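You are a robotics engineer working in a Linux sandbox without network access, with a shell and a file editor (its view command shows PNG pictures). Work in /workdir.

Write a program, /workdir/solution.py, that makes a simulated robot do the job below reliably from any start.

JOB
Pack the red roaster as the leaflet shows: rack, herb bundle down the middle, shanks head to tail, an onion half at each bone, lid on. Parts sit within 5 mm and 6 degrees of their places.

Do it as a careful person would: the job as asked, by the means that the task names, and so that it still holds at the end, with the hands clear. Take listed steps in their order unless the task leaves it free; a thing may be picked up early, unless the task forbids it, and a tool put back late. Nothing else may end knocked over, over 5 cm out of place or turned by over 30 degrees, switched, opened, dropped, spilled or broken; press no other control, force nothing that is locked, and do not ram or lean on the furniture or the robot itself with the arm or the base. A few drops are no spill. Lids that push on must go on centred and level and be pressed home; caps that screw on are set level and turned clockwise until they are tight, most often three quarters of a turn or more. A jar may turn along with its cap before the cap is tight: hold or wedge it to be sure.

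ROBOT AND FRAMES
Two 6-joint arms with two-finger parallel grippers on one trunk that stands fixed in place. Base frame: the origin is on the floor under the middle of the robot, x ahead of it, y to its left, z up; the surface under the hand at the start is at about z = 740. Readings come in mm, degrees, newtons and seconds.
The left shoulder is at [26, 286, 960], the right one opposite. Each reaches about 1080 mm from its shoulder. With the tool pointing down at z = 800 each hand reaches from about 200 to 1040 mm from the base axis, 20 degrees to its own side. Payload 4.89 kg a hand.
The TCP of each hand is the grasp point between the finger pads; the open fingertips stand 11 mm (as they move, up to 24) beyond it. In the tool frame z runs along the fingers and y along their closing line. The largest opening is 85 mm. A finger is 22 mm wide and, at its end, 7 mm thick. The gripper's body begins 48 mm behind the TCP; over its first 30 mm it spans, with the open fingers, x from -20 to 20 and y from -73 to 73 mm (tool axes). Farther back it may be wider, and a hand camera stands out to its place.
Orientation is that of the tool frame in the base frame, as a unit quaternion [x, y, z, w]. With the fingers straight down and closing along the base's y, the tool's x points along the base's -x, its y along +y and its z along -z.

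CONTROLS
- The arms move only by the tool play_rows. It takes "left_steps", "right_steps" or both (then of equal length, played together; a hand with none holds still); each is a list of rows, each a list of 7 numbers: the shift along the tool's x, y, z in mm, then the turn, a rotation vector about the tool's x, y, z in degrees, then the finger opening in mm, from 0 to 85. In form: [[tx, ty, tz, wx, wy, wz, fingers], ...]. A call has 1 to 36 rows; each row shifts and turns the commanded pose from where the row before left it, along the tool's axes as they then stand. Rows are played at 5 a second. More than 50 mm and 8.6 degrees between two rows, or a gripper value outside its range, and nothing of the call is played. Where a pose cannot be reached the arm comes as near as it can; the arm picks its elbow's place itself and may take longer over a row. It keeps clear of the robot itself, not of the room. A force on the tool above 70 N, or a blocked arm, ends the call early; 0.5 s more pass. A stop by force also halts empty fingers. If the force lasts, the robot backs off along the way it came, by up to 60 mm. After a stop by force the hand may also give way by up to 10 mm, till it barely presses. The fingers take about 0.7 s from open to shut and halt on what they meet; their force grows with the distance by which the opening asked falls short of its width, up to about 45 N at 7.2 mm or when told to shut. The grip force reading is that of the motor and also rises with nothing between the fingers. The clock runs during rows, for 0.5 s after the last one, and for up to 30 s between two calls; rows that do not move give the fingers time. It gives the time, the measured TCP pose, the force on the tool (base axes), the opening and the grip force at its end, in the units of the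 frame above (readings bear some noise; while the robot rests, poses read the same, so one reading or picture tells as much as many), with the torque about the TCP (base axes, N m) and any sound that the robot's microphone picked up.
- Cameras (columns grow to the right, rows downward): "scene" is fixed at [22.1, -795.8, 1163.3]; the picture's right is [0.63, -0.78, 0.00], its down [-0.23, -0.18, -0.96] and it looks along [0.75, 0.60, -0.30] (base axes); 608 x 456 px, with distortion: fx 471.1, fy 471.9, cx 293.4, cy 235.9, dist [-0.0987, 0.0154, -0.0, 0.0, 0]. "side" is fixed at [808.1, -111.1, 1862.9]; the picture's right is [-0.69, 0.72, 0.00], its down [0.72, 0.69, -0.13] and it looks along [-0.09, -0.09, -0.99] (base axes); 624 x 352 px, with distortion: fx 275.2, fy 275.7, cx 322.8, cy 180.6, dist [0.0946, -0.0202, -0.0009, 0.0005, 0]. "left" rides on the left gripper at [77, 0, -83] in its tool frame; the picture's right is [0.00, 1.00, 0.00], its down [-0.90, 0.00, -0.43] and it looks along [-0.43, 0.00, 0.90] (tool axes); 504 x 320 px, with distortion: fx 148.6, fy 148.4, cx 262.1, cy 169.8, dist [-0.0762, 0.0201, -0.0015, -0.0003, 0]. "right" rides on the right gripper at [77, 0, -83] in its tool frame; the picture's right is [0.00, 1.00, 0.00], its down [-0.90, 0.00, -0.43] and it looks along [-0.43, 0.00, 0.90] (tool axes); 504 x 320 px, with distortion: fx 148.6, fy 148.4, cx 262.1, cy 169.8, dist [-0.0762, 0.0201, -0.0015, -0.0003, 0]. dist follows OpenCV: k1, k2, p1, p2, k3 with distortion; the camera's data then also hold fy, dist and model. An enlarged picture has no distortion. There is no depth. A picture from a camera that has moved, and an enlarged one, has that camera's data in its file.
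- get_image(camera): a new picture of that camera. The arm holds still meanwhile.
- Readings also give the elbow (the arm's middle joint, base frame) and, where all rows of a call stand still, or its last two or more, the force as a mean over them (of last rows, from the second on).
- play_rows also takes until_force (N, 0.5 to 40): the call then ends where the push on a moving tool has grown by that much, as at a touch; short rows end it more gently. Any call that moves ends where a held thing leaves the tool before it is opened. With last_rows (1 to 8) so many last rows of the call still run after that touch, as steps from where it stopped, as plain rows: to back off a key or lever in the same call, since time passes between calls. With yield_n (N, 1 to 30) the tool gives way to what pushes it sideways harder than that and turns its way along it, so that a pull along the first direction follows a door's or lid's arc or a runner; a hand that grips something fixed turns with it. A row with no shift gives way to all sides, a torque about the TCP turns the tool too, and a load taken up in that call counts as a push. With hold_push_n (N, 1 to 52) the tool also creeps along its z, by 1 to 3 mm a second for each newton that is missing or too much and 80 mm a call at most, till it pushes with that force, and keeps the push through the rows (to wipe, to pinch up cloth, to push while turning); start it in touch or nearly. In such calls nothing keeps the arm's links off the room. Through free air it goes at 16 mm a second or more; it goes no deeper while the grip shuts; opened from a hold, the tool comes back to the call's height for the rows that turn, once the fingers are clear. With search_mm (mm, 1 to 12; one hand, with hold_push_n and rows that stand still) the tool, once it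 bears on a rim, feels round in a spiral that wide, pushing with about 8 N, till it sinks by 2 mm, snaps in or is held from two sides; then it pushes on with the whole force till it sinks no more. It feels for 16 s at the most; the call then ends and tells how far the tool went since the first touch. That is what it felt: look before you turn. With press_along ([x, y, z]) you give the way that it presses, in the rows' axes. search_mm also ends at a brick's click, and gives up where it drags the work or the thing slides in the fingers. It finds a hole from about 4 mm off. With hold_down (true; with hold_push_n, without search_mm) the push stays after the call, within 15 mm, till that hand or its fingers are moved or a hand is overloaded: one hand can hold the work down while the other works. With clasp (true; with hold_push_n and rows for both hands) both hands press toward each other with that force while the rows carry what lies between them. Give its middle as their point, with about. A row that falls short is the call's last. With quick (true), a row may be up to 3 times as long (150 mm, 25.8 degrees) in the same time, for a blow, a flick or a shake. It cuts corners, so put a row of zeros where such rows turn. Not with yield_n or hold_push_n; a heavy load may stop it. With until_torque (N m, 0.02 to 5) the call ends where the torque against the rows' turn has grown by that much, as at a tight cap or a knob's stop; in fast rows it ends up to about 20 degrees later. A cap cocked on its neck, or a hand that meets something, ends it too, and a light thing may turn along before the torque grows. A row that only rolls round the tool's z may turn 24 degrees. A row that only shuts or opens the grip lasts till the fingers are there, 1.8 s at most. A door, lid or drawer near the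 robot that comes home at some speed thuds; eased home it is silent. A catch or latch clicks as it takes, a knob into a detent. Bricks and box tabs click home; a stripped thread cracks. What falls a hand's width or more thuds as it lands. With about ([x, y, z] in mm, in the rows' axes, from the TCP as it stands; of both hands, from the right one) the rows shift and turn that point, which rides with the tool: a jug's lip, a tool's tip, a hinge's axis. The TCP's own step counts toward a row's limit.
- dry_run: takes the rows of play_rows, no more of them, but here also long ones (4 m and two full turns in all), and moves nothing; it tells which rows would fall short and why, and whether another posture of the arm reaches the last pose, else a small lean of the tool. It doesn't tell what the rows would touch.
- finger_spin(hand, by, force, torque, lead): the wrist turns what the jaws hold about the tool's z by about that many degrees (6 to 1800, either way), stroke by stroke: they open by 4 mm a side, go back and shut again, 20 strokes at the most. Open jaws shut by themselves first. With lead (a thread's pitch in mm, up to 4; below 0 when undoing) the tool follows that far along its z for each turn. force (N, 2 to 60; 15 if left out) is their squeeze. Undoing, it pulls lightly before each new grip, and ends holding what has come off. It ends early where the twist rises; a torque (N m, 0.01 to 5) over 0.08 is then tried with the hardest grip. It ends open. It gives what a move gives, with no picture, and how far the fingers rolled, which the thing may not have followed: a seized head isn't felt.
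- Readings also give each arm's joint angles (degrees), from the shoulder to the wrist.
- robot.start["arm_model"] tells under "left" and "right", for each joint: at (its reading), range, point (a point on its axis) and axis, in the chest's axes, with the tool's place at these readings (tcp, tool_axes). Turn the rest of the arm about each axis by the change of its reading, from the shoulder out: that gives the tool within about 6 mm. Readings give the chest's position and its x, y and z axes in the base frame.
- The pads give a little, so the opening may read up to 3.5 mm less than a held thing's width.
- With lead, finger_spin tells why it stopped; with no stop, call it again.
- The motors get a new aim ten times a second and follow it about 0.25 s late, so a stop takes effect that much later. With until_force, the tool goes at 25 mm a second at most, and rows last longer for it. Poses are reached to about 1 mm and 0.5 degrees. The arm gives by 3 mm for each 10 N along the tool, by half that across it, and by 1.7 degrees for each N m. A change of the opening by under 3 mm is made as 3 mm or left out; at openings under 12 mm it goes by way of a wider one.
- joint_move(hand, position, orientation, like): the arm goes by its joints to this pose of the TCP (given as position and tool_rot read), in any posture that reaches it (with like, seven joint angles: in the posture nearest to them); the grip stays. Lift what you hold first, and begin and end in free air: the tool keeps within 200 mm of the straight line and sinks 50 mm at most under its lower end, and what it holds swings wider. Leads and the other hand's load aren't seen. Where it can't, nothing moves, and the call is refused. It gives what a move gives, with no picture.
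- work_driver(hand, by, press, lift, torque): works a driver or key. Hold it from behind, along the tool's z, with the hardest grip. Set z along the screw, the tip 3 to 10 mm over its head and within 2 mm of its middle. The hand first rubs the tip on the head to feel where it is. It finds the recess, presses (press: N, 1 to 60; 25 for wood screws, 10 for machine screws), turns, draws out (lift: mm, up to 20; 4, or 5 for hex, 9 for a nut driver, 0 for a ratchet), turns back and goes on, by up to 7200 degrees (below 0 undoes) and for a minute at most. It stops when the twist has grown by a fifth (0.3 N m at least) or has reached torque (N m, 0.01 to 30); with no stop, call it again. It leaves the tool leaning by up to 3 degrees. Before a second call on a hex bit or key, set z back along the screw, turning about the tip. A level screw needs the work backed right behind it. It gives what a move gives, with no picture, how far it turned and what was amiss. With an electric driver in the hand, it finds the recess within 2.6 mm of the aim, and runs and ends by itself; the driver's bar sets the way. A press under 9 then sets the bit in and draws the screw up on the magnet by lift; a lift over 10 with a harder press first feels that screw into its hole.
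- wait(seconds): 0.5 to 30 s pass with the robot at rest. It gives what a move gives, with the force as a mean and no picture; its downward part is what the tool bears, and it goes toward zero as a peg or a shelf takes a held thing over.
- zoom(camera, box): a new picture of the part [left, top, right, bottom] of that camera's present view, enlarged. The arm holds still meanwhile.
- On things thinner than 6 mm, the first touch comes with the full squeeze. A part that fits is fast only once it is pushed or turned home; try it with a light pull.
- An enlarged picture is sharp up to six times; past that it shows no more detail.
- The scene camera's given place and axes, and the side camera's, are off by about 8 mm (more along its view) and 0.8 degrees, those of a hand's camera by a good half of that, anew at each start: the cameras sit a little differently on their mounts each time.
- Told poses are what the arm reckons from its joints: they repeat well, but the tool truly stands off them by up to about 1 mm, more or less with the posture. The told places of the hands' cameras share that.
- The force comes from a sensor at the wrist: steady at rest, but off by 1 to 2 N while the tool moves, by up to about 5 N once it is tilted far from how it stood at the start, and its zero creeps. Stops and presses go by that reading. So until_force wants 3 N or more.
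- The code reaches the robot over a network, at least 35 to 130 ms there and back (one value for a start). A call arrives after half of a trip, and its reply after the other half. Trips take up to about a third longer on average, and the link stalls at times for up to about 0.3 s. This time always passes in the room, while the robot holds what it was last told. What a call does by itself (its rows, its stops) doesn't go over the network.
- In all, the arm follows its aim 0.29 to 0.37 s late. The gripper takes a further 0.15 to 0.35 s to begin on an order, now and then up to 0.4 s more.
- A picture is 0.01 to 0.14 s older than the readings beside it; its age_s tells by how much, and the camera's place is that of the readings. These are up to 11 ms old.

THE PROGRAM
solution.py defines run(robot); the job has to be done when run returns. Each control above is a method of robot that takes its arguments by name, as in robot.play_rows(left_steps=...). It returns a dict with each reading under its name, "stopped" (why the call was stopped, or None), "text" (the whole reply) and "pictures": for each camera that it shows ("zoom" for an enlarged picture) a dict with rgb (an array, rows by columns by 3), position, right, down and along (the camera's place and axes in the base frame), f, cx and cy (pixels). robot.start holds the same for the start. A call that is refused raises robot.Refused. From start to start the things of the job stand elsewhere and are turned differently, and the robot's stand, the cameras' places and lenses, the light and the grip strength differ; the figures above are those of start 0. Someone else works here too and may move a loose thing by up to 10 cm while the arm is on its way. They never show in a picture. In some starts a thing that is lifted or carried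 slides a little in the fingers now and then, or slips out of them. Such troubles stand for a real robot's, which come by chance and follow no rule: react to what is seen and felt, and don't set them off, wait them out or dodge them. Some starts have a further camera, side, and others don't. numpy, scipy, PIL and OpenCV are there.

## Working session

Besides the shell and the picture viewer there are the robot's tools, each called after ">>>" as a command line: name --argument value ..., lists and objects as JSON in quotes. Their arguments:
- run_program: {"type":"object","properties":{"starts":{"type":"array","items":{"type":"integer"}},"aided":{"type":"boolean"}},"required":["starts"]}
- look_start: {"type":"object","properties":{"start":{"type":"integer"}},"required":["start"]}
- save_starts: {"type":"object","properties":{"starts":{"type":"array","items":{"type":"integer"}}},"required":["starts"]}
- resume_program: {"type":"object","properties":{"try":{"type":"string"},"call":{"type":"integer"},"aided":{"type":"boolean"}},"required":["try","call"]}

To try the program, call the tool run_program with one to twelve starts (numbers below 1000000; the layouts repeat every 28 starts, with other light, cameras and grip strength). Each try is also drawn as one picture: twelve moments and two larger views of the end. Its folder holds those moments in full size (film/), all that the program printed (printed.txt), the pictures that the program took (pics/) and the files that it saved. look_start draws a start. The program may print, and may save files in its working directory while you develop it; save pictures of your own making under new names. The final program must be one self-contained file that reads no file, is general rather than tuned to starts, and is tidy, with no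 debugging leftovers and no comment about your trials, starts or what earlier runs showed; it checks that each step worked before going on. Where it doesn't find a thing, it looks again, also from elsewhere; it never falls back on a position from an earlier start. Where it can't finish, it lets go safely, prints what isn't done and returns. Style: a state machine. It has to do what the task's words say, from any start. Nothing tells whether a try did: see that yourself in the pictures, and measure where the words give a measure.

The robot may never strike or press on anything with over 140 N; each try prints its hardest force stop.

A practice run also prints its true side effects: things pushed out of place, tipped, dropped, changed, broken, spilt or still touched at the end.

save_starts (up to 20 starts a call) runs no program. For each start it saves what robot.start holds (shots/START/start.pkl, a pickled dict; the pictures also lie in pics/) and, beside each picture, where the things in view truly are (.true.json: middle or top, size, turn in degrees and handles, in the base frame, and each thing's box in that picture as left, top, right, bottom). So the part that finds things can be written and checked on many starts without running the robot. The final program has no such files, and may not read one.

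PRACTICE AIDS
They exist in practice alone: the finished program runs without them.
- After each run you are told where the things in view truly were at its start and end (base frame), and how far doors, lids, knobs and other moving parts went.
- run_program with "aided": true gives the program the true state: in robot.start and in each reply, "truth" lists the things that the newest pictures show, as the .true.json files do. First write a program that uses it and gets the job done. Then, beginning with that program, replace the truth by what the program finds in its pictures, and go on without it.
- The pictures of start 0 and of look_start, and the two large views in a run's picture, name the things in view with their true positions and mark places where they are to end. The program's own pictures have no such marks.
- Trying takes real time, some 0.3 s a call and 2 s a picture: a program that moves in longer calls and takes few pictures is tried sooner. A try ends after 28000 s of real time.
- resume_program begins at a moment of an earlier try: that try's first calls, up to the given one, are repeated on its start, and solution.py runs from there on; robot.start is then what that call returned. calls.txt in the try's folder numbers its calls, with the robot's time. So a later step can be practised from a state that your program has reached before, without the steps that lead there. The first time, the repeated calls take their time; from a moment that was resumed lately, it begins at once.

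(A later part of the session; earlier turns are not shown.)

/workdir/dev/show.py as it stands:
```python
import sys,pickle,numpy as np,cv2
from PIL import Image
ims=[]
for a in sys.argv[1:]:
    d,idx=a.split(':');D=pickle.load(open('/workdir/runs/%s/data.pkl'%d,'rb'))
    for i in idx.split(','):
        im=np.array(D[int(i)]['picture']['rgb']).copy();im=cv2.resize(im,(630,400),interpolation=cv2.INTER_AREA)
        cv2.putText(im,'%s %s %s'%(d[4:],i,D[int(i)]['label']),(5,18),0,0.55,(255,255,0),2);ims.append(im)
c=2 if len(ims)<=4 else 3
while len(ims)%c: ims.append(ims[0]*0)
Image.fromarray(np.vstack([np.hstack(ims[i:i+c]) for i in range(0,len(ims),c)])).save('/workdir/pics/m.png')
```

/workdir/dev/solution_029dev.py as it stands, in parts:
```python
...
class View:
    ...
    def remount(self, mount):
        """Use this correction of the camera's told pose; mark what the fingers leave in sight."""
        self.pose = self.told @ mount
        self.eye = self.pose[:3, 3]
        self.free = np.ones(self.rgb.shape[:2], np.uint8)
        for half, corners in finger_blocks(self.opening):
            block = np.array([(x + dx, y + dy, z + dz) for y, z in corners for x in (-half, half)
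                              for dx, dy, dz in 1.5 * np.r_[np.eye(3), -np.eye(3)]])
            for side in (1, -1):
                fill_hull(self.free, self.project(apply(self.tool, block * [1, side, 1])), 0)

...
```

>>> run_program --starts '[88,10,105,140,146,151]' --aided true

```text
start 88: the program ran to its end; ended at 1103 s after 462 calls; force stops 0; side effects: none; picture: runs/030_start88/film.png
truly, at the start (base frame, mm): red roaster middle [883.0, -262.0, 784.0], turned -90.0 degrees; roasting rack middle [833.0, -65.0, 771.0], turned -94.0 degrees; seared lamb shank middle [791.0, 152.0, 778.0], turned 0.0 degrees; red onion half middle [913.0, 151.0, 766.0], turned -90.0 degrees; seared lamb shank middle [790.0, 74.0, 778.0], turned 0.0 degrees; red onion half middle [912.0, 73.0, 766.0], turned -90.0 degrees; herb bundle middle [1049.0, 70.0, 761.0], turned -72.0 degrees; red roaster lid middle [886.0, -478.0, 770.0], turned -85.0 degrees; white prep board middle [882.0, 112.0, 746.0], turned -90.0 degrees
truly, at the end (base frame, mm): red roaster middle [883.0, -262.0, 784.0], turned -90.0 degrees; roasting rack middle [887.0, -263.0, 775.0], turned -91.0 degrees; seared lamb shank middle [791.0, 151.0, 778.0], turned -150.0 degrees; red onion half middle [932.0, -213.0, 773.0], turned 112.0 degrees; seared lamb shank middle [954.0, -63.0, 766.0], turned -30.0 degrees; red onion half middle [813.0, -66.0, 754.0], turned -80.0 degrees; herb bundle middle [882.0, -66.0, 749.0], turned 0.0 degrees; red roaster lid middle [886.0, -478.0, 770.0], turned -85.0 degrees
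Cannot go on: dev: stuck
Not in place: herb bundle, left shank, right shank, far onion half, near onion half, lid

start 10: the program ran to its end; ended at 1345 s after 589 calls; force stops 0; side effects: none; picture: runs/030_start10/film.png
truly, at the start (base frame, mm): red roaster middle [779.0, -176.0, 784.0], turned -90.0 degrees; roasting rack middle [805.0, 15.0, 771.0], turned -93.0 degrees; seared lamb shank middle [717.0, 237.0, 778.0], turned 166.0 degrees; red onion half middle [845.0, 254.0, 766.0], turned -70.0 degrees; seared lamb shank middle [762.0, 152.0, 778.0], turned -1.0 degrees; red onion half middle [908.0, 157.0, 766.0], turned 146.0 degrees; herb bundle middle [924.0, 267.0, 761.0], turned 38.0 degrees; red roaster lid middle [800.0, -388.0, 770.0], turned -85.0 degrees
truly, at the end (base frame, mm): red roaster middle [779.0, -176.0, 784.0], turned -90.0 degrees; roasting rack middle [779.0, -176.0, 775.0], turned -90.0 degrees; seared lamb shank middle [763.0, 152.0, 778.0], turned 31.0 degrees; red onion half middle [718.0, 238.0, 766.0], turned -167.0 degrees; seared lamb shank middle [807.0, -227.0, 777.0], turned -162.0 degrees; red onion half middle [849.0, 16.0, 754.0], turned 99.0 degrees; herb bundle middle [707.0, 12.0, 749.0], turned -30.0 degrees; red roaster lid middle [800.0, -388.0, 770.0], turned -85.0 degrees
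Cannot go on: dev: stuck
Not in place: herb bundle, left shank, right shank, far onion half, near onion half, lid

start 105: the program ran to its end; ended at 1320 s after 597 calls; force stops 1, the hardest at 70 N; side effects: none; picture: runs/030_start105/film.png
truly, at the start (base frame, mm): red roaster middle [761.0, -120.0, 784.0], turned -91.0 degrees; roasting rack middle [760.0, 68.0, 771.0], turned -88.0 degrees; seared lamb shank middle [563.0, 362.0, 761.0], turned -134.0 degrees; red onion half middle [783.0, 327.0, 766.0], turned 32.0 degrees; seared lamb shank middle [642.0, 220.0, 778.0], turned -2.0 degrees; red onion half middle [764.0, 216.0, 766.0], turned -92.0 degrees; herb bundle middle [929.0, 231.0, 749.0], turned -169.0 degrees; red roaster lid middle [707.0, -380.0, 770.0], turned 102.0 degrees; white prep board middle [735.0, 256.0, 746.0], turned -92.0 degrees
truly, at the end (base frame, mm): red roaster middle [761.0, -118.0, 784.0], turned -92.0 degrees; roasting rack middle [760.0, -118.0, 775.0], turned -92.0 degrees; seared lamb shank middle [733.0, -74.0, 779.0], turned -2.0 degrees; red onion half middle [832.0, -83.0, 767.0], turned 21.0 degrees; seared lamb shank middle [788.0, -162.0, 779.0], turned 178.0 degrees; red onion half middle [690.0, -153.0, 767.0], turned -80.0 degrees; herb bundle middle [762.0, -118.0, 762.0], turned 89.0 degrees; red roaster lid middle [761.0, -117.0, 850.0], turned 89.0 degrees
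The roaster is packed.

start 140: the program ran to its end; ended at 1133 s after 410 calls; force stops 0; side effects: none; picture: runs/030_start140/film.png
truly, at the start (base frame, mm): red roaster middle [753.0, -324.0, 784.0], turned -88.0 degrees; roasting rack middle [750.0, -125.0, 771.0], turned -95.0 degrees; seared lamb shank middle [724.0, 101.0, 778.0], turned -1.0 degrees; red onion half middle [834.0, 146.0, 763.0], turned 82.0 degrees; seared lamb shank middle [723.0, 23.0, 778.0], turned -1.0 degrees; red onion half middle [839.0, 13.0, 766.0], turned 86.0 degrees; herb bundle middle [970.0, 123.0, 761.0], turned 180.0 degrees; red roaster lid middle [753.0, -538.0, 770.0], turned -89.0 degrees; white prep board middle [815.0, 61.0, 746.0], turned -91.0 degrees
truly, at the end (base frame, mm): red roaster middle [753.0, -324.0, 784.0], turned -88.0 degrees; roasting rack middle [752.0, -325.0, 775.0], turned 92.0 degrees; seared lamb shank middle [755.0, -124.0, 766.0], turned -60.0 degrees; red onion half middle [834.0, 146.0, 763.0], turned 82.0 degrees; seared lamb shank middle [795.0, -378.0, 777.0], turned -161.0 degrees; red onion half middle [839.0, 13.0, 766.0], turned 86.0 degrees; herb bundle middle [685.0, -123.0, 749.0], turned 1.0 degrees; red roaster lid middle [753.0, -538.0, 770.0], turned -89.0 degrees
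Cannot go on: dev: stuck
Not in place: herb bundle, left shank, right shank, far onion half, near onion half, lid

start 146: the program ran to its end; ended at 1992 s after 888 calls; force stops 0; side effects: braise shank was dropped, not set down; picture: runs/030_start146/film.png
truly, at the start (base frame, mm): red roaster middle [790.0, -216.0, 784.0], turned -93.0 degrees; roasting rack middle [785.0, -25.0, 771.0], turned -90.0 degrees; seared lamb shank middle [661.0, 211.0, 778.0], turned -171.0 degrees; red onion half middle [818.0, 186.0, 766.0], turned -91.0 degrees; seared lamb shank middle [605.0, 28.0, 765.0], turned -103.0 degrees; red onion half middle [816.0, 109.0, 766.0], turned -91.0 degrees; herb bundle middle [939.0, 145.0, 761.0], turned -5.0 degrees; red roaster lid middle [710.0, -438.0, 770.0], turned 83.0 degrees; white prep board middle [787.0, 148.0, 746.0], turned -91.0 degrees
truly, at the end (base frame, mm): red roaster middle [790.0, -216.0, 784.0], turned -93.0 degrees; roasting rack middle [789.0, -214.0, 775.0], turned -94.0 degrees; seared lamb shank middle [816.0, -260.0, 779.0], turned 176.0 degrees; red onion half middle [719.0, -249.0, 767.0], turned -105.0 degrees; seared lamb shank middle [764.0, -172.0, 779.0], turned -4.0 degrees; red onion half middle [861.0, -181.0, 767.0], turned -161.0 degrees; herb bundle middle [789.0, -216.0, 762.0], turned 86.0 degrees; red roaster lid middle [791.0, -216.0, 850.0], turned 87.0 degrees
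The roaster is packed.

start 151: the program ran to its end; ended at 977 s after 403 calls; force stops 0; side effects: none; picture: runs/030_start151/film.png
truly, at the start (base frame, mm): red roaster middle [838.0, -180.0, 784.0], turned -91.0 degrees; roasting rack middle [816.0, 18.0, 771.0], turned -87.0 degrees; seared lamb shank middle [691.0, 276.0, 778.0], turned 122.0 degrees; red onion half middle [901.0, 242.0, 766.0], turned 102.0 degrees; seared lamb shank middle [729.0, 155.0, 778.0], turned 1.0 degrees; red onion half middle [851.0, 158.0, 766.0], turned -89.0 degrees; herb bundle middle [982.0, 132.0, 761.0], turned 96.0 degrees; red roaster lid middle [824.0, -392.0, 770.0], turned -89.0 degrees; white prep board middle [820.0, 197.0, 746.0], turned -89.0 degrees
truly, at the end (base frame, mm): red roaster middle [838.0, -180.0, 784.0], turned -91.0 degrees; roasting rack middle [835.0, -181.0, 775.0], turned -91.0 degrees; seared lamb shank middle [761.0, 20.0, 760.0], turned 180.0 degrees; red onion half middle [901.0, 242.0, 766.0], turned 102.0 degrees; seared lamb shank middle [787.0, -150.0, 779.0], turned 4.0 degrees; red onion half middle [851.0, 159.0, 766.0], turned -89.0 degrees; herb bundle middle [830.0, -167.0, 762.0], turned 106.0 degrees; red roaster lid middle [824.0, -392.0, 770.0], turned -89.0 degrees
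Cannot go on: dev: stuck
Not in place: herb bundle, left shank, right shank, far onion half, near onion half, lid
```

```bash
cd /workdir; python3 dev/sum.py runs/030_start{10,140,151,88} | sed 's/scan(\])//g; s/the fingers/f./g' | cut -c1-250
```

```text
== runs/030_start10
 =0
c37 p17 rack m[ 1.2,-1.1,0.0 y-0.1 t0] x-79.0 room 12.0/3.2 R g0.93 f29.0 c0.89 h0.4 =1
c59 p23 herb m[ -0.6,0.8,-0.0 y-0.8 t0] x-0.0 room 12.0/12.0 L g0.96 f11.8 c0.96 h-2.6
c78 p27 herb m[ 1.6,-0.4,0.0 y-0.6 t0] x-0.0 room 12.0/12.0 R g0.92 f13.2 c0.87 h-0.7 =2
c102 p34 shank m[ 0.8,-0.9,0.0 y1.0 t0] x7.0 room 12.0/1.4 R g0.99 f17.6 c0.91 h-0.3 =3
c126 p41 shank m[ 1.6,1.6,0.0 y-0.5 t0] x-24.0 room 12.0/12.0 R g0.98 f22.2 c0.97 h0.4
c146 p45 shank m[ 1.1,0.6,0.0 y-0.1 t0] x7.0 room 12.0/1.2 R g0.84 f17.7 c0.71 h-0.3 =4
c170 p52 onion m[ -0.2,0.7,0.0 y0.0 t0] x-0.0 room 12.0/12.0 L g0.82 f25.5 c0.84 h0.2
c189 p56 onion m[ 0.6,-0.0,0.0 y0.0 t0] x-2.1 room 12.0/0.5 R g0.82 f22.5 c0.81 <SLIP forced at [ 0.  -0.  97.1]> <the held thing left the tool> scan('onion half ERR(0.6,-1.3,0.1 y0.0 t0)']) =5
c215 p65 onion m[ -0.3,1.1,0.0 y0.0 t0] x0.0 room 12.0/12.0 L g0.81 f25.6 c0.88 h0.1
c234 p69 onion m[ 0.4,0.3,0.0 y0.0 t0] x-2.1 room 12.0/0.4 R g1.00 f24.7 <SLIP forced at [  0.2  57.8 124.4]> <the held thing left the tool>  scan('onion half ERR(4.9,6.8,11.8 y0.0 t77)']) !onion~[11.3,3.5,27.2 y0.0 t77] =5
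c260 p78 onion
c260 p78 shank x4.0 room 0.4/12.0 R g0.85 f17.5 c0.96 h0.1 !onionLOST[11.3,3.4,28.2 y0.0 t84] <the onion half is not where it was in the roaster> scan('onion half ERR(1.6,0.7,-2.9 y0.0 t84)']) !onionLOST[1.5,1.0,-2.9 y0.0 t84] <the onion half is not 
c299 p92 onion x-2.1 room 2.0/12.0 R g0.80 f25.1 c0.91 h0.1 =3
c317 p96 shank m[ 0.7,-1.2,0.0 y0.1 t0] x8.6 room 12.0/1.0 R g0.98 f16.9 c0.81 <SLIP forced at [-0.   0.  84.9]> <the held thing left the tool> scan('shank ERR(1.0,-2.0,0.3 y0.3 t0)', 'onion half ERR(-4.8,3.8,4.6 y0.0 t94)']) !onionLOST[-4.8,3.7,4.6 
c350 p109 onion
c350 p109 shank x16.0 room 1.0/2.4 R g0.88 f18.2 c0.80 h5.2 !onion~[9.0,1.1,30.7 y0.0 t95] =4
c370 p114 onion x18.7 room 0.5/12.0 R g0.34 <f. have not closed on the onion half as they should> !onion~[7.0,6.6,24.7 y0.0 t95] =4
c386 p117 onion
c386 p117 shank x4.0 room 0.5/12.0 R g0.85 f17.3 c0.97 h0.3 !onion~[0.9,-2.2,17.8 y0.0 t95] =3
c405 p121 onion
c405 p121 herb x-0.0 room 3.0/12.0 R g0.92 f12.4 c0.97 h0.5 !onion~[-4.3,-1.2,2.9 y0.0 t95] =2
c423 p125 onion
c423 p125 shank x-14.0 room 0.9/12.0 R g0.93 <SLIP after 55.1s moved [ 45.1 -34.9  10.7] grasp> f17.6 c0.99 h0.3 !onion~[0.6,-1.7,20.9 y0.0 t95] =1
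c444 p129 onion <no grip on the onion half> !onion~[5.4,1.9,17.6 y0.0 t95] =1
c452 p131 onion <no grip on the onion half> !onion~[-3.1,2.5,3.4 y0.0 t95] =1
c460 p133 onion <no grip on the onion half> =1
c469 p135 onion x-2.1 room 0.5/12.0 R g0.75 f27.9 c0.87 h0.2 =1
c487 p139 herb m[ 1.8,-0.5,0.0 y-0.1 t0] x-0.0 room 12.0/12.0 R g0.97 f11.4 <SLIP forced at [ -0.1  76.6 128.8]> <the held thing left the tool> scan('herb bundle ERR(0.6,-1.0,-1.3 y-0.1 t118)']) =1
c508 p146 herb x-0.0 room 12.0/12.0 R g0.89 f10.7 c0.88 h-1.6 =2
c527 p151 shank m[ 1.5,-1.5,0.0 y0.5 t0] x-24.0 room 10.0/0.3 R g0.87 f16.6 c0.82 <SLIP forced at [ -0.    0.  106.2]> <the held thing left the tool> scan('shank ERR(2.3,0.7,-4.1 y-0.5 t59)']) !shank~[1.9,0.6,-4.3 y1.1 t59] =2
c556 p160 shank
c556 p160 herb x-3.4 room 12.0/12.0 R g0.96 f14.0 c0.91 h-2.5 !shank~[1.8,0.6,-4.6 y1.0 t59] =1
c574 p164 shank <no grip on the shank> !shank~[-1.3,-1.3,2.1 y0.8 t62] =1
c583 p166 shank <no grip on the shank> <Cannot go on: dev: stuck> <Not in place: herb bundle, left shank, right shank, far onion half, near onion half, lid>
END t=1345 real 1643 setbacks 50 transfers 28 pics 166
== runs/030_start140
 =0
c37 p17 rack m[ -0.9,0.1,-0.0 y-0.7 t0] x-79.0 room 12.0/3.2 R g0.95 f27.7 c0.89 h0.0 =1
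c59 p23 herb m[ 1.2,0.5,0.0 y-0.2 t0] x-0.0 room 12.0/12.0 L g0.94 f12.5 c0.83 h0.1
c78 p27 herb m[ -0.7,0.4,0.0 y-0.1 t0] x-0.0 room 12.0/12.0 R g0.93 f15.7 c0.92 h-0.3 =2
c102 p34 shank m[ -1.1,0.3,0.0 y-0.3 t0] x7.0 room 12.0/1.4 R g0.94 f16.9 c0.91 h-0.0 =3
c125 p41 shank m[ -0.5,0.3,0.0 y-0.2 t0] x7.0 room 12.0/1.2 R g0.90 f16.7 <SLIP forced at [ -1.6  15.8 115. ]> <the held thing left the tool> scan('shank ERR(0.3,-0.2,-5.0 y-2.0 t65)']) !shank~[-0.6,-0.0,-2.4 y-1.3 t65] =2
c148 p48 shank
c148 p48 shank x-24.0 room 2.1/12.0 R g0.55 <the shank has moved> !shank~[-1.1,0.4,-1.4 y-0.9 t65] =1
c158 p51 shank
c158 p51 shank x-24.0 room 2.3/12.0 R g0.55 <the shank has moved> !shank~[-0.9,0.3,-1.8 y-0.9 t65] =2
c168 p54 shank
c168 p54 shank x-24.0 room 2.0/12.0 R g0.85 f25.0 c0.94 h0.3 =2
c186 p58 shank
c186 p58 herb <no grip on the shank> =2
c190 p60 shank
c190 p60 herb <no grip on the shank> =2
c199 p62 shank
c199 p62 herb <no grip on the shank> =2
c203 p64 shank
c203 p64 herb <no grip on the shank> =1
c212 p66 shank
c212 p66 herb <no grip on the shank> =1
c221 p68 shank
c221 p68 herb <no grip on the shank> =1
c230 p70 shank
c230 p70 herb <no grip on the shank> =1
c239 p72 shank x-10.6 room 0.0/12.0 R g0.66 f17.3 c0.97 h0.4 =1
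c260 p76 herb x-0.0 room 12.0/12.0 R g0.91 f15.5 c0.87 h-0.1 =2
c279 p81 shank m[~ -0.7,0.1,-0.1 y-0.8 t35] x-24.0 room 12.0/12.0 R g0.91 f16.8 c0.98 h0.7
c298 p85 shank m[ 0.3,0.1,-0.0 y-1.5 t0] x-24.0 room 10.0/-1.3 R g0.88 f21.2 c0.88 h0.0 =3
c324 p92 shank m[ -0.2,1.3,0.0 y-0.2 t0] x-24.0 room 12.0/0.0 R g0.93 f16.9 c0.72 <SLIP forced at [ 0. -0. 70.]> <the held thing left the tool>  scan('shank ERR(1.7,0.3,0.0 y2.4 t62)']) !shank~[-5.4,-1.8,15.9 y-0.3 t62] =3
c358 p103 shank
c358 p103 herb x-3.4 room 0.9/12.0 R g0.99 f14.0 c0.92 h1.8 !shank~[-5.6,-1.2,15.8 y-0.1 t62] =2
c376 p107 shank
c376 p107 shank x-20.6 room 0.9/10.0 R g0.59 f20.7 c1.00 h-0.0 !shank~[-5.7,-1.3,16.1 y-0.4 t62] =1
c397 p111 shank <no grip on the shank> !shank~[-3.3,-0.6,15.1 y-0.3 t62] =1
c405 p113 shank <no grip on the shank> <Cannot go on: dev: stuck> <Not in place: herb bundle, left shank, right shank, far onion half, near onion half, lid>
END t=1133 real 1507 setbacks 50 transfers 24 pics 113
== runs/030_start151
 =0
c37 p17 rack m[ -0.1,-1.1,0.0 y-0.4 t0] x-79.0 room 12.0/3.2 R g0.95 f33.8 c0.91 h-0.3 =1
c59 p23 herb m[ 0.1,-0.4,-0.0 y-0.1 t0] x-27.4 room 12.0/12.0 L g0.94 f5.6 c0.81 h-0.1
c78 p27 herb m[ -1.2,-0.9,0.0 y-0.4 t60] x-0.0 room 12.0/12.0 R g0.95 f13.0 c0.74 <SLIP forced at [-0.  -0.  84.6]> <the held thing left the tool> scan('herb bundle ERR(-0.4,-1.0,0.1 y0.0 t60)']) =1
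c106 p36 herb x-0.0 room 12.0/12.0 R g0.82 f13.9 c0.76 h-0.1 =2
c125 p41 shank m[ -0.7,-1.0,0.0 y0.3 t0] x7.0 room 12.0/1.5 R g0.28 <the shank has moved> =2
c139 p46 shank m[ -0.9,-1.0,0.0 y0.6 t0]
c143 p48 shank m[ -0.9,-1.2,0.0 y0.3 t0] x4.0 room 12.0/1.1 R g0.97 f17.6 c0.90 <SLIP forced at [-0.  -0.  81.4]> <the held thing left the tool> scan('shank ERR(0.3,-4.7,9.4 y-5.8 t81)']) !herb~[-1.8,9.3,30.4 y1.7 t60] !shank~[-0.1,-0.1,-0.9 y-0.4 t8
c169 p57 herb x24.0 room 4.9/12.0 R g0.64 <the herb bundle has moved> !shank~[-0.4,-0.7,-0.7 y-0.5 t81] =1
c177 p60 shank x-27.5 room 4.4/12.0 R g0.86 f19.5 c0.83 h1.0 =1
c196 p64 herb x-0.0 room 12.0/12.0 R g0.90 f13.0 c0.76 h-4.7 =2
c215 p69 shank m[~ -0.3,-1.2,0.6 y-0.6 t53] x-24.0 room 12.0/12.0 R g0.91 f17.4 c0.95 h2.6
c234 p73 shank m[ -0.3,-1.1,0.0 y-0.2 t0] x8.6 room 12.0/1.0 R g0.97 f18.8 c0.90 h-0.2 =3
c258 p80 shank m[ 0.3,0.4,-0.0 y0.3 t0] x-24.0 room 12.0/12.0 R g0.88 f18.1 c0.95 h0.2
c277 p84 shank m[ -0.5,0.6,0.0 y-0.3 t0] x7.0 room 12.0/1.5 R g0.88 f18.5 <SLIP forced at [  0.   -0.  115.4]> <the held thing left the tool> scan('shank ERR(0.2,-1.0,-1.5 y-0.0 t94)']) !shank~[-0.9,-0.6,-0.8 y-0.1 t94] =2
c299 p91 shank
c299 p91 herb
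c299 p91 shank x-27.4 room 2.5/12.0 R g0.76 f18.2 c0.96 h2.2 =2
c318 p95 shank
c318 p95 herb <no grip on the shank> =2
c322 p97 shank
c322 p97 herb <no grip on the shank> =2
c331 p99 shank
c331 p99 herb <no grip on the shank> =2
c335 p101 shank
c335 p101 herb <no grip on the shank> =2
c344 p103 shank
c344 p103 herb <no grip on the shank> =2
c348 p105 shank
c348 p105 herb <no grip on the shank> =1
c357 p107 shank
c357 p107 herb <no grip on the shank> =1
c361 p109 shank
c361 p109 herb <no grip on the shank> =1
c370 p111 shank
c370 p111 herb <no grip on the shank> =1
c374 p113 shank
c374 p113 herb <no grip on the shank> !shankLOST[29.2,11.4,0.2 y0.7 t0] <the shank is not where it was in the roaster>   =1
c395 p121 herb x-3.4 room 12.0/12.0 R g0.89 <f. did not get to the herb bundle> <Cannot go on: dev: stuck> <Not in place: herb bundle, left shank, right shank, far onion half, near onion half, lid>
END t=977 real 1267 setbacks 50 transfers 26 pics 122
== runs/030_start88
 =0
c37 p17 rack m[ 0.1,1.0,0.0 y-0.4 t0] x-79.0 room 12.0/3.2 R g0.95 f37.1 c0.87 h0.5 =1
c59 p23 herb m[ 1.1,-1.0,0.0 y0.1 t0] x-33.7 room 12.0/12.0 L g0.93 f18.0 c0.68 h0.4
c78 p27 herb m[ -0.3,0.2,-0.0 y-0.4 t1] x-0.0 room 12.0/12.0 R g0.94 f15.3 <SLIP forced at [-16.9  49.9 130.1]> <SOUND ['heard: thud']> <the held thing left the tool> scan('herb bundle ERR(0.4,0.6,-1.0 y-0.2 t1)']) =1
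c100 p34 herb x-0.0 room 2.0/6.2 R g0.96 f13.4 c0.66 h0.0 =2
c119 p39 shank m[ 0.7,-0.0,0.0 y0.2 t0] x7.0 room 12.0/1.3 R g0.95 f21.4 c0.88 h-0.0 =3
c142 p46 shank m[ -0.8,0.5,0.0 y-0.5 t0] x4.0 room 12.0/1.1 R g0.91 f20.9 c0.80 h-0.4 =4
c166 p53 onion m[ 0.9,-0.9,0.0 y0.0 t0] x-1.6 room 12.0/12.0 L g0.82 f34.9 c0.86 h0.0
c185 p57 onion m[ 0.1,0.4,0.0 y0.0 t0] x-2.1 room 12.0/0.9 R g1.00 f35.6 c0.84 <SLIP forced at [ 0.   0.  83.9]> <the held thing left the tool> scan('onion half ERR(-0.6,0.0,-0.6 y0.0 t0)']) =4
c213 p66 onion x-1.1 room 0.3/2.3 R g0.98 f32.8 c0.89 h0.4 =5
c232 p71 onion m[ 0.4,-0.9,0.0 y0.0 t0] x0.0 room 12.0/12.0 L g0.83 f35.6 c0.84 h-0.1
c251 p75 onion m[ 0.1,0.5,0.0 y0.0 t0] x-2.1 room 12.0/0.6 R g0.81 f35.3 <SLIP forced at [-35.1  39.6 124.5]> <the held thing left the tool> scan('onion half ERR(-1.1,-0.4,1.9 y0.0 t120)']) !shank~[0.2,-0.3,-0.0 y0.6 t8] !onion~[0.1,-1.1,-1.6 y0.0 t1
c273 p82 onion
c273 p82 onion x-2.1 room 0.7/12.0 R g0.99 f31.4 c0.81 h0.5 !shank~[0.4,0.2,1.0 y0.8 t8] !onion~[0.0,-0.7,-0.8 y0.0 t120] =3
c291 p86 onion
c291 p86 shank x-14.0 room 0.2/12.0 R g0.83 f16.8 c0.99 h1.6 !onion~[0.1,-1.0,-1.2 y0.0 t120] =3
c312 p90 onion
c312 p90 herb x-24.0 room 10.3/9.1 R g0.99 f14.1 c0.85 h0.4 !onion~[0.0,-1.6,-0.7 y0.0 t120] =2
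c330 p94 onion
c330 p94 shank x-14.0 room 1.5/12.0 R g0.65 <the shank has moved> !onion~[0.1,-1.5,-3.3 y0.0 t120] =2
c340 p97 onion
c340 p97 shank x-10.6 room 1.9/12.0 R g0.75 f19.4 c0.97 h0.7 !onion~[0.3,-1.4,-3.2 y0.0 t120] =1
c360 p101 onion x-16.3 room 0.2/12.0 R <the force on the tool changed by as much as was asked> !onion~[-0.5,-1.7,-3.4 y0.0 t120] =1
c369 p103 onion x-16.3 room -0.1/12.0 R <the force on the tool changed by as much as was asked> !onion~[0.0,-0.6,-3.1 y0.0 t120] =1
c378 p105 onion x-16.3 room 0.2/12.0 R <the force on the tool changed by as much as was asked> !onion~[-0.7,-1.7,-4.6 y0.0 t120] =1
c387 p107 onion x-14.9 room 1.7/12.0 R <the force on the tool changed by as much as was asked> !onion~[-0.0,-0.5,-3.0 y0.0 t120] =1
c396 p109 onion x-16.3 room 0.7/12.0 R <the force on the tool changed by as much as was asked> !onion~[0.8,-0.7,-2.7 y0.0 t120] =1
c405 p111 onion x-16.3 room 0.2/12.0 R <the force on the tool changed by as much as was asked> !onion~[0.6,-1.0,-2.3 y0.0 t120] =1
c414 p113 onion x-16.3 room 0.4/10.3 R <the force on the tool changed by as much as was asked> !onion~[-2.0,-3.2,-0.7 y0.0 t120] =1
c423 p115 onion x10.9 room 0.6/12.0 R <the force on the tool changed by as much as was asked> !onion~[0.5,-0.9,-3.5 y0.0 t120] =1
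c432 p117 onion x13.6 room -1.6/12.0 R g0.80 <f. did not get to the onion half> !onion~[-0.3,-0.8,-3.2 y0.0 t120] =1
c443 p120 onion x13.4 room -1.8/12.0 R g0.78 <f. did not get to the onion half> !onion~[0.4,-0.4,-1.9 y0.0 t120] =1
c454 p123 onion x-13.8 room -0.7/12.0 R g0.54 <f. did not get to the onion half> <Cannot go on: dev: stuck> <Not in place: herb bundle, left shank, right shank, far onion half, near onion half, lid>
END t=1103 real 1319 setbacks 50 transfers 27 pics 124
```

```bash
cd /workdir; for r in 140:186:240 151:318:376 10:574:590; do IFS=: read s a b <<<$r; echo == $s; awk -v a=$a -v b=$b '/ call [0-9]+ pic/{c=$4;p=$6} c>=a&&c<=b' runs/030_start$s/log.txt | grep -E "^NUDGE|draw|in: shank|in: herb|#" | cut -c1-170; done
```

```text
== 140
NUDGE t=455 call 186 pic 58 herb bundle right
   in: herb bundle (-7.1,24.6,22.2 y22.3 p-0.0 r-0.0) TRUE (-8.2,24.3,22.0 y22.0 p-0.0 r0.0) t0
   in: shank (-26.8,43.1,39.2 y4.0 p-0.0 r-0.0) TRUE (-27.5,44.0,39.0 y3.0 p-0.0 r0.0) t0
NUDGE t=478 call 190 pic 60 herb bundle right
   draw (724.0,-279.9,822.3 y-30.0 p-0.0 r0.0) [33.3 13.8  0. ]
    #192 r 21 rows ask 0.0 -> [724.0, -279.6, 830.9] F [0.5, 0.2, 0.5] w 0.0 f 22.2 
    #193 r 19 rows ask 0.0 -> [724.4, -279.3, 824.4] F [0.9, 0.8, 1.1] w 0.0 f 22.9 stopped in row 13 (right hand): the force on the tool changed by as much as was asked;
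    #194 r 19 rows ask 0.0 -> [757.1, -265.2, 806.9] F [-0.3, 0.0, 0.7] w 0.0 f 22.5 
   in: herb bundle (-6.9,21.4,22.2 y17.7 p-0.0 r-0.0) TRUE (-7.3,21.3,22.0 y17.0 p-0.0 r0.0) t0
   in: shank (-27.9,42.8,39.2 y3.9 p-0.0 r-0.0) TRUE (-28.5,44.0,39.0 y3.0 p-0.0 r0.0) t0
NUDGE t=517 call 199 pic 62 herb bundle right
   in: herb bundle (-7.1,21.5,22.2 y17.4 p-0.0 r-0.0) TRUE (-7.3,21.3,22.0 y17.0 p-0.0 r0.0) t0
   in: shank (-28.0,42.9,39.2 y3.7 p-0.0 r-0.0) TRUE (-28.5,44.0,39.0 y3.0 p-0.0 r0.0) t0
NUDGE t=540 call 203 pic 64 herb bundle right
   draw (723.0,-279.7,822.3 y-60.0 p-0.0 r0.0) [33.3 13.8  0. ]
    #205 r 21 rows ask 0.0 -> [723.3, -279.0, 829.0] F [0.2, 0.3, -0.3] w 0.0 f 22.9 
    #206 r 16 rows ask 0.0 -> [723.1, -279.1, 823.5] F [-0.1, -0.3, 0.9] w 0.0 f 22.8 stopped in row 11 (right hand): the force on the tool changed by as much as was aske
    #207 r 19 rows ask 0.0 -> [756.7, -266.1, 803.3] F [0.0, -0.2, 0.9] w 0.0 f 22.7 
   in: herb bundle (-7.4,20.1,22.2 y15.6 p-0.0 r-0.0) TRUE (-7.3,20.3,22.0 y16.0 p-0.0 r0.0) t0
   in: shank (-32.4,42.9,39.2 y2.4 p-0.0 r-0.0) TRUE (-32.5,44.2,39.0 y2.0 p-0.0 r0.0) t0
NUDGE t=578 call 212 pic 66 herb bundle right
   draw (772.2,-308.7,791.5 y-53.2 p29.3 r13.8) [ 13.8 -33.3   0. ]
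    #214 r 28 rows ask 0.0 -> [772.7, -309.0, 801.0] F [-0.1, 1.1, -0.1] w 0.0 f 22.8 
    #215 r 20 rows ask 0.0 -> [772.4, -308.6, 793.6] F [0.3, 0.8, 0.9] w 0.0 f 22.6 stopped in row 12 (right hand): the force on the tool changed by as much as was asked;
    #216 r 19 rows ask 0.0 -> [784.1, -332.3, 778.8] F [-1.8, 1.9, 6.1] w 0.0 f 22.7 
   in: herb bundle (-7.0,20.6,22.2 y15.6 p-0.0 r-0.0) TRUE (-7.3,20.3,22.0 y16.0 p-0.0 r0.0) t0
   in: shank (-32.5,42.9,39.2 y2.2 p-0.0 r-0.0) TRUE (-32.5,44.2,39.0 y2.0 p-0.0 r0.0) t0
NUDGE t=620 call 221 pic 68 herb bundle right
   draw (718.3,-279.8,822.3 y90.0 p-0.0 r0.0) [33.3 13.8  0. ]
    #223 r 20 rows ask 0.0 -> [717.9, -279.8, 829.9] F [0.2, -0.4, 0.1] w 0.0 f 22.1 
    #224 r 18 rows ask 0.0 -> [718.0, -280.0, 823.7] F [0.7, 0.3, 0.7] w 0.0 f 23.1 stopped in row 12 (right hand): the force on the tool changed by as much as was asked;
    #225 r 19 rows ask 0.0 -> [751.2, -265.3, 808.6] F [0.1, -0.6, 2.3] w 0.0 f 22.2 
   in: herb bundle (-6.8,20.7,22.2 y15.4 p-0.0 r-0.0) TRUE (-7.3,20.3,22.0 y16.0 p-0.0 r0.0) t0
   in: shank (-34.1,43.6,39.2 y5.0 p-0.0 r-0.0) TRUE (-34.5,44.2,39.0 y5.0 p-0.0 r0.0) t0
NUDGE t=658 call 230 pic 70 herb bundle right
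   draw (775.6,-295.1,794.7 y90.0 p-0.0 r12.0) [ 13.8 -33.3   0. ]
    #232 r 27 rows ask 0.0 -> [775.4, -295.0, 802.2] F [1.0, -0.4, 0.1] w 0.0 f 22.6 
    #233 r 17 rows ask 0.0 -> [775.7, -295.0, 794.4] F [1.3, -0.2, 1.1] w 0.0 f 22.7 stopped in row 14 (right hand): the force on the tool changed by as much as was asked
    #234 r 19 rows ask 0.0 -> [790.1, -326.8, 794.2] F [0.7, 2.2, 4.2] w 0.0 f 22.9 
   in: herb bundle (6.3,-11.8,22.2 y15.3 p-0.0 r-0.0) TRUE (5.6,-11.2,22.0 y16.0 p-0.0 r0.0) t0
   in: shank (-34.1,43.7,39.2 y5.0 p-0.0 r-0.0) TRUE (-34.5,44.2,39.0 y5.0 p-0.0 r0.0) t0
    #241 r 17 rows ask 57.2 -> [722.0, -311.2, 845.6] F [0.6, 0.4, -0.5] w 58.1 f 0.1 
    #243 r 25 rows ask 57.2 -> [707.0, -288.1, 792.0] F [0.3, 0.5, -0.4] w 57.8 f 0.2 
    #244 r 3 rows ask 46.7 -> [707.2, -288.2, 792.2] F [0.9, 0.3, 0.4] w 47.9 f 5.5 
    #245 r 3 rows ask 44.2 -> [707.2, -288.3, 792.3] F [0.4, 0.0, -0.2] w 47.1 f 13.2 
    #246 r 3 rows ask 42.5 -> [707.2, -288.3, 792.4] F [0.6, 0.3, 0.0] w 46.7 f 16.1 
    #247 r 3 rows ask 41.7 -> [706.7, -287.7, 792.6] F [0.5, 0.0, -0.6] w 46.7 f 17.3 
== 151
NUDGE t=674 call 318 pic 95 herb bundle right
   in: herb bundle (6.5,-21.9,22.2 y-160.4 p-0.0 r0.0) TRUE (-6.4,20.9,22.0 y-161.0 p-0.0 r0.0) t60
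   in: shank (27.6,-41.1,39.2 y-178.3 p-0.0 r0.0) TRUE (-26.7,42.5,39.0 y1.0 p-0.0 r0.0) t0
NUDGE t=694 call 322 pic 97 herb bundle right
   draw (811.2,-137.8,822.3 y30.0 p-0.0 r0.0) [33.3 13.8  0. ]
    #324 r 21 rows ask 0.0 -> [811.8, -138.2, 829.0] F [-0.8, -1.8, 0.8] w 0.0 f 26.5 
    #325 r 16 rows ask 0.0 -> [812.1, -138.0, 824.1] F [-0.1, -1.8, 2.1] w 0.0 f 26.7 stopped in row 10 (right hand): the force on the tool changed by as much as was aske
    #326 r 19 rows ask 0.0 -> [845.8, -125.0, 813.4] F [-0.8, -1.5, 0.6] w 0.0 f 26.0 
   in: herb bundle (6.6,-19.4,22.2 y-164.1 p-0.0 r0.0) TRUE (-6.3,18.9,22.0 y-165.0 p-0.0 r0.0) t60
   in: shank (28.5,-41.3,39.2 y-176.6 p-0.0 r0.0) TRUE (-27.7,42.5,39.0 y2.0 p-0.0 r0.0) t0
NUDGE t=731 call 331 pic 99 herb bundle right
   in: herb bundle (6.6,-19.3,22.2 y-164.2 p-0.0 r0.0) TRUE (-6.3,18.9,22.0 y-165.0 p-0.0 r0.0) t60
   in: shank (28.3,-41.1,39.2 y-176.5 p-0.0 r0.0) TRUE (-27.7,42.5,39.0 y2.0 p-0.0 r0.0) t0
NUDGE t=748 call 335 pic 101 herb bundle right
   draw (810.9,-137.5,822.3 y-30.0 p-0.0 r0.0) [33.3 13.8  0. ]
    #337 r 20 rows ask 0.0 -> [811.0, -136.8, 830.6] F [-0.2, -1.5, 0.5] w 0.0 f 26.7 
    #338 r 18 rows ask 0.0 -> [811.2, -136.6, 824.7] F [0.0, -1.5, 1.4] w 0.0 f 26.4 stopped in row 12 (right hand): the force on the tool changed by as much as was asked
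    #339 r 19 rows ask 0.0 -> [844.2, -123.1, 809.7] F [-0.9, -1.5, 0.7] w 0.0 f 26.2 
   in: herb bundle (6.5,-19.5,22.2 y-164.4 p-0.0 r0.0) TRUE (-6.3,18.9,22.0 y-165.0 p-0.0 r0.0) t60
   in: shank (28.5,-41.4,39.2 y-176.8 p-0.0 r0.0) TRUE (-27.7,42.5,39.0 y2.0 p-0.0 r0.0) t0
NUDGE t=784 call 344 pic 103 herb bundle right
   in: herb bundle (6.6,-19.4,22.2 y-164.4 p-0.0 r0.0) TRUE (-6.3,18.9,22.0 y-165.0 p-0.0 r0.0) t60
   in: shank (28.7,-41.4,39.2 y-176.9 p-0.0 r0.0) TRUE (-27.7,42.5,39.0 y2.0 p-0.0 r0.0) t0
NUDGE t=802 call 348 pic 105 herb bundle right
   draw (810.2,-137.6,822.3 y60.0 p-0.0 r0.0) [33.3 13.8  0. ]
    #350 r 21 rows ask 0.0 -> [810.7, -138.1, 830.2] F [-0.3, -1.6, 0.9] w 0.0 f 26.1 
    #351 r 18 rows ask 0.0 -> [810.9, -137.8, 823.4] F [0.3, -1.7, 1.8] w 0.0 f 26.7 stopped in row 12 (right hand): the force on the tool changed by as much as was asked
    #352 r 19 rows ask 0.0 -> [844.0, -123.6, 818.4] F [-0.7, -1.7, 0.9] w 0.0 f 27.0 
   in: herb bundle (6.3,-18.0,22.2 y-162.8 p-0.0 r0.0) TRUE (-6.3,17.9,22.0 y-164.0 p-0.0 r0.0) t60
   in: shank (20.5,-41.6,39.2 y-176.0 p-0.0 r0.0) TRUE (-19.7,42.7,39.0 y3.0 p-0.0 r0.0) t0
NUDGE t=838 call 357 pic 107 herb bundle right
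   in: herb bundle (6.4,-17.9,22.2 y-162.8 p-0.0 r0.0) TRUE (-6.3,17.9,22.0 y-164.0 p-0.0 r0.0) t60
   in: shank (20.7,-41.4,39.2 y-176.0 p-0.0 r0.0) TRUE (-19.7,42.7,39.0 y3.0 p-0.0 r0.0) t0
NUDGE t=855 call 361 pic 109 herb bundle right
   draw (818.3,-137.2,822.3 y90.0 p-0.0 r0.0) [33.3 13.8  0. ]
    #363 r 20 rows ask 0.0 -> [818.3, -137.0, 829.9] F [-0.2, -1.5, 1.5] w 0.0 f 26.1 
    #364 r 18 rows ask 0.0 -> [819.0, -136.8, 823.3] F [0.4, -1.3, 1.8] w 0.0 f 27.0 stopped in row 14 (right hand): the force on the tool changed by as much as was asked
    #365 r 19 rows ask 0.0 -> [851.0, -122.4, 812.7] F [-0.5, -2.0, 1.2] w 0.0 f 26.4 
   in: herb bundle (6.5,-17.7,22.2 y-162.4 p-0.0 r0.0) TRUE (-6.3,16.9,22.0 y-163.0 p-0.0 r0.0) t60
   in: shank (19.0,-42.0,39.2 y-173.6 p-0.0 r0.0) TRUE (-18.7,42.7,39.0 y6.0 p-0.0 r0.0) t0
NUDGE t=890 call 370 pic 111 herb bundle right
   in: herb bundle (6.4,-17.7,22.2 y-162.5 p-0.0 r0.0) TRUE (-6.3,16.9,22.0 y-163.0 p-0.0 r0.0) t60
   in: shank (18.9,-42.1,39.2 y-173.6 p-0.0 r0.0) TRUE (-18.7,42.7,39.0 y6.0 p-0.0 r0.0) t0
NUDGE t=907 call 374 pic 113 herb bundle right
   draw (819.9,-137.0,822.3 y90.0 p-0.0 r0.0) [-33.3 -13.8   0. ]
    #376 r 21 rows ask 0.0 -> [820.5, -136.8, 830.5] F [-0.3, -1.3, 1.2] w 0.0 f 26.5 
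    #377 r 18 rows ask 0.0 -> [820.8, -136.7, 823.5] F [0.3, -1.9, 2.0] w 0.0 f 26.7 stopped in row 12 (right hand): the force on the tool changed by as much as was asked
    #378 r 19 rows ask 0.0 -> [787.9, -151.1, 823.2] F [2.2, 0.8, 5.3] w 0.0 f 26.7 
== 10
NUDGE t=1283 call 574 pic 164 shank right
   draw (810.2,-231.0,819.1 y0.0 p-0.0 r0.0) [-33.3  13.8   0. ]
    #576 r 21 rows ask 0.0 -> [809.4, -231.2, 826.5] F [0.0, -0.6, 0.7] w 0.0 f 22.5 
    #577 r 17 rows ask 0.0 -> [809.7, -231.2, 826.0] F [-0.2, -0.9, 1.5] w 0.0 f 19.1 stopped in row 5 (right hand): the force on the tool changed by as much as was asked
    #578 r 19 rows ask 0.0 -> [777.7, -216.8, 810.1] F [0.5, -0.9, -0.3] w 0.0 f 22.3 
   in: shank (29.2,-58.6,39.1 y-165.2 p8.7 r-57.5) TRUE (31.0,-58.0,37.0 y-166.0 p-0.0 r0.0) t62
NUDGE t=1313 call 583 pic 166 shank right
   draw (808.9,-234.5,821.8 y60.0 p-0.0 r0.0) [-25.5  25.5   0. ]
    #585 r 20 rows ask 0.0 -> [809.3, -234.3, 829.7] F [0.4, -0.6, 0.0] w 0.0 f 22.5 
    #586 r 18 rows ask 0.0 -> [809.3, -234.2, 823.8] F [-0.9, -0.5, 1.0] w 0.0 f 22.6 stopped in row 12 (right hand): the force on the tool changed by as much as was aske
    #587 r 19 rows ask 0.0 -> [784.4, -209.0, 806.7] F [0.3, -0.7, 0.1] w 0.0 f 21.7 
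```

```bash
cd /workdir; python3 dev/show.py 030_start140:57,110 030_start151:94,108 030_start10:163 030_start88:100
```

```text
(no output)
```

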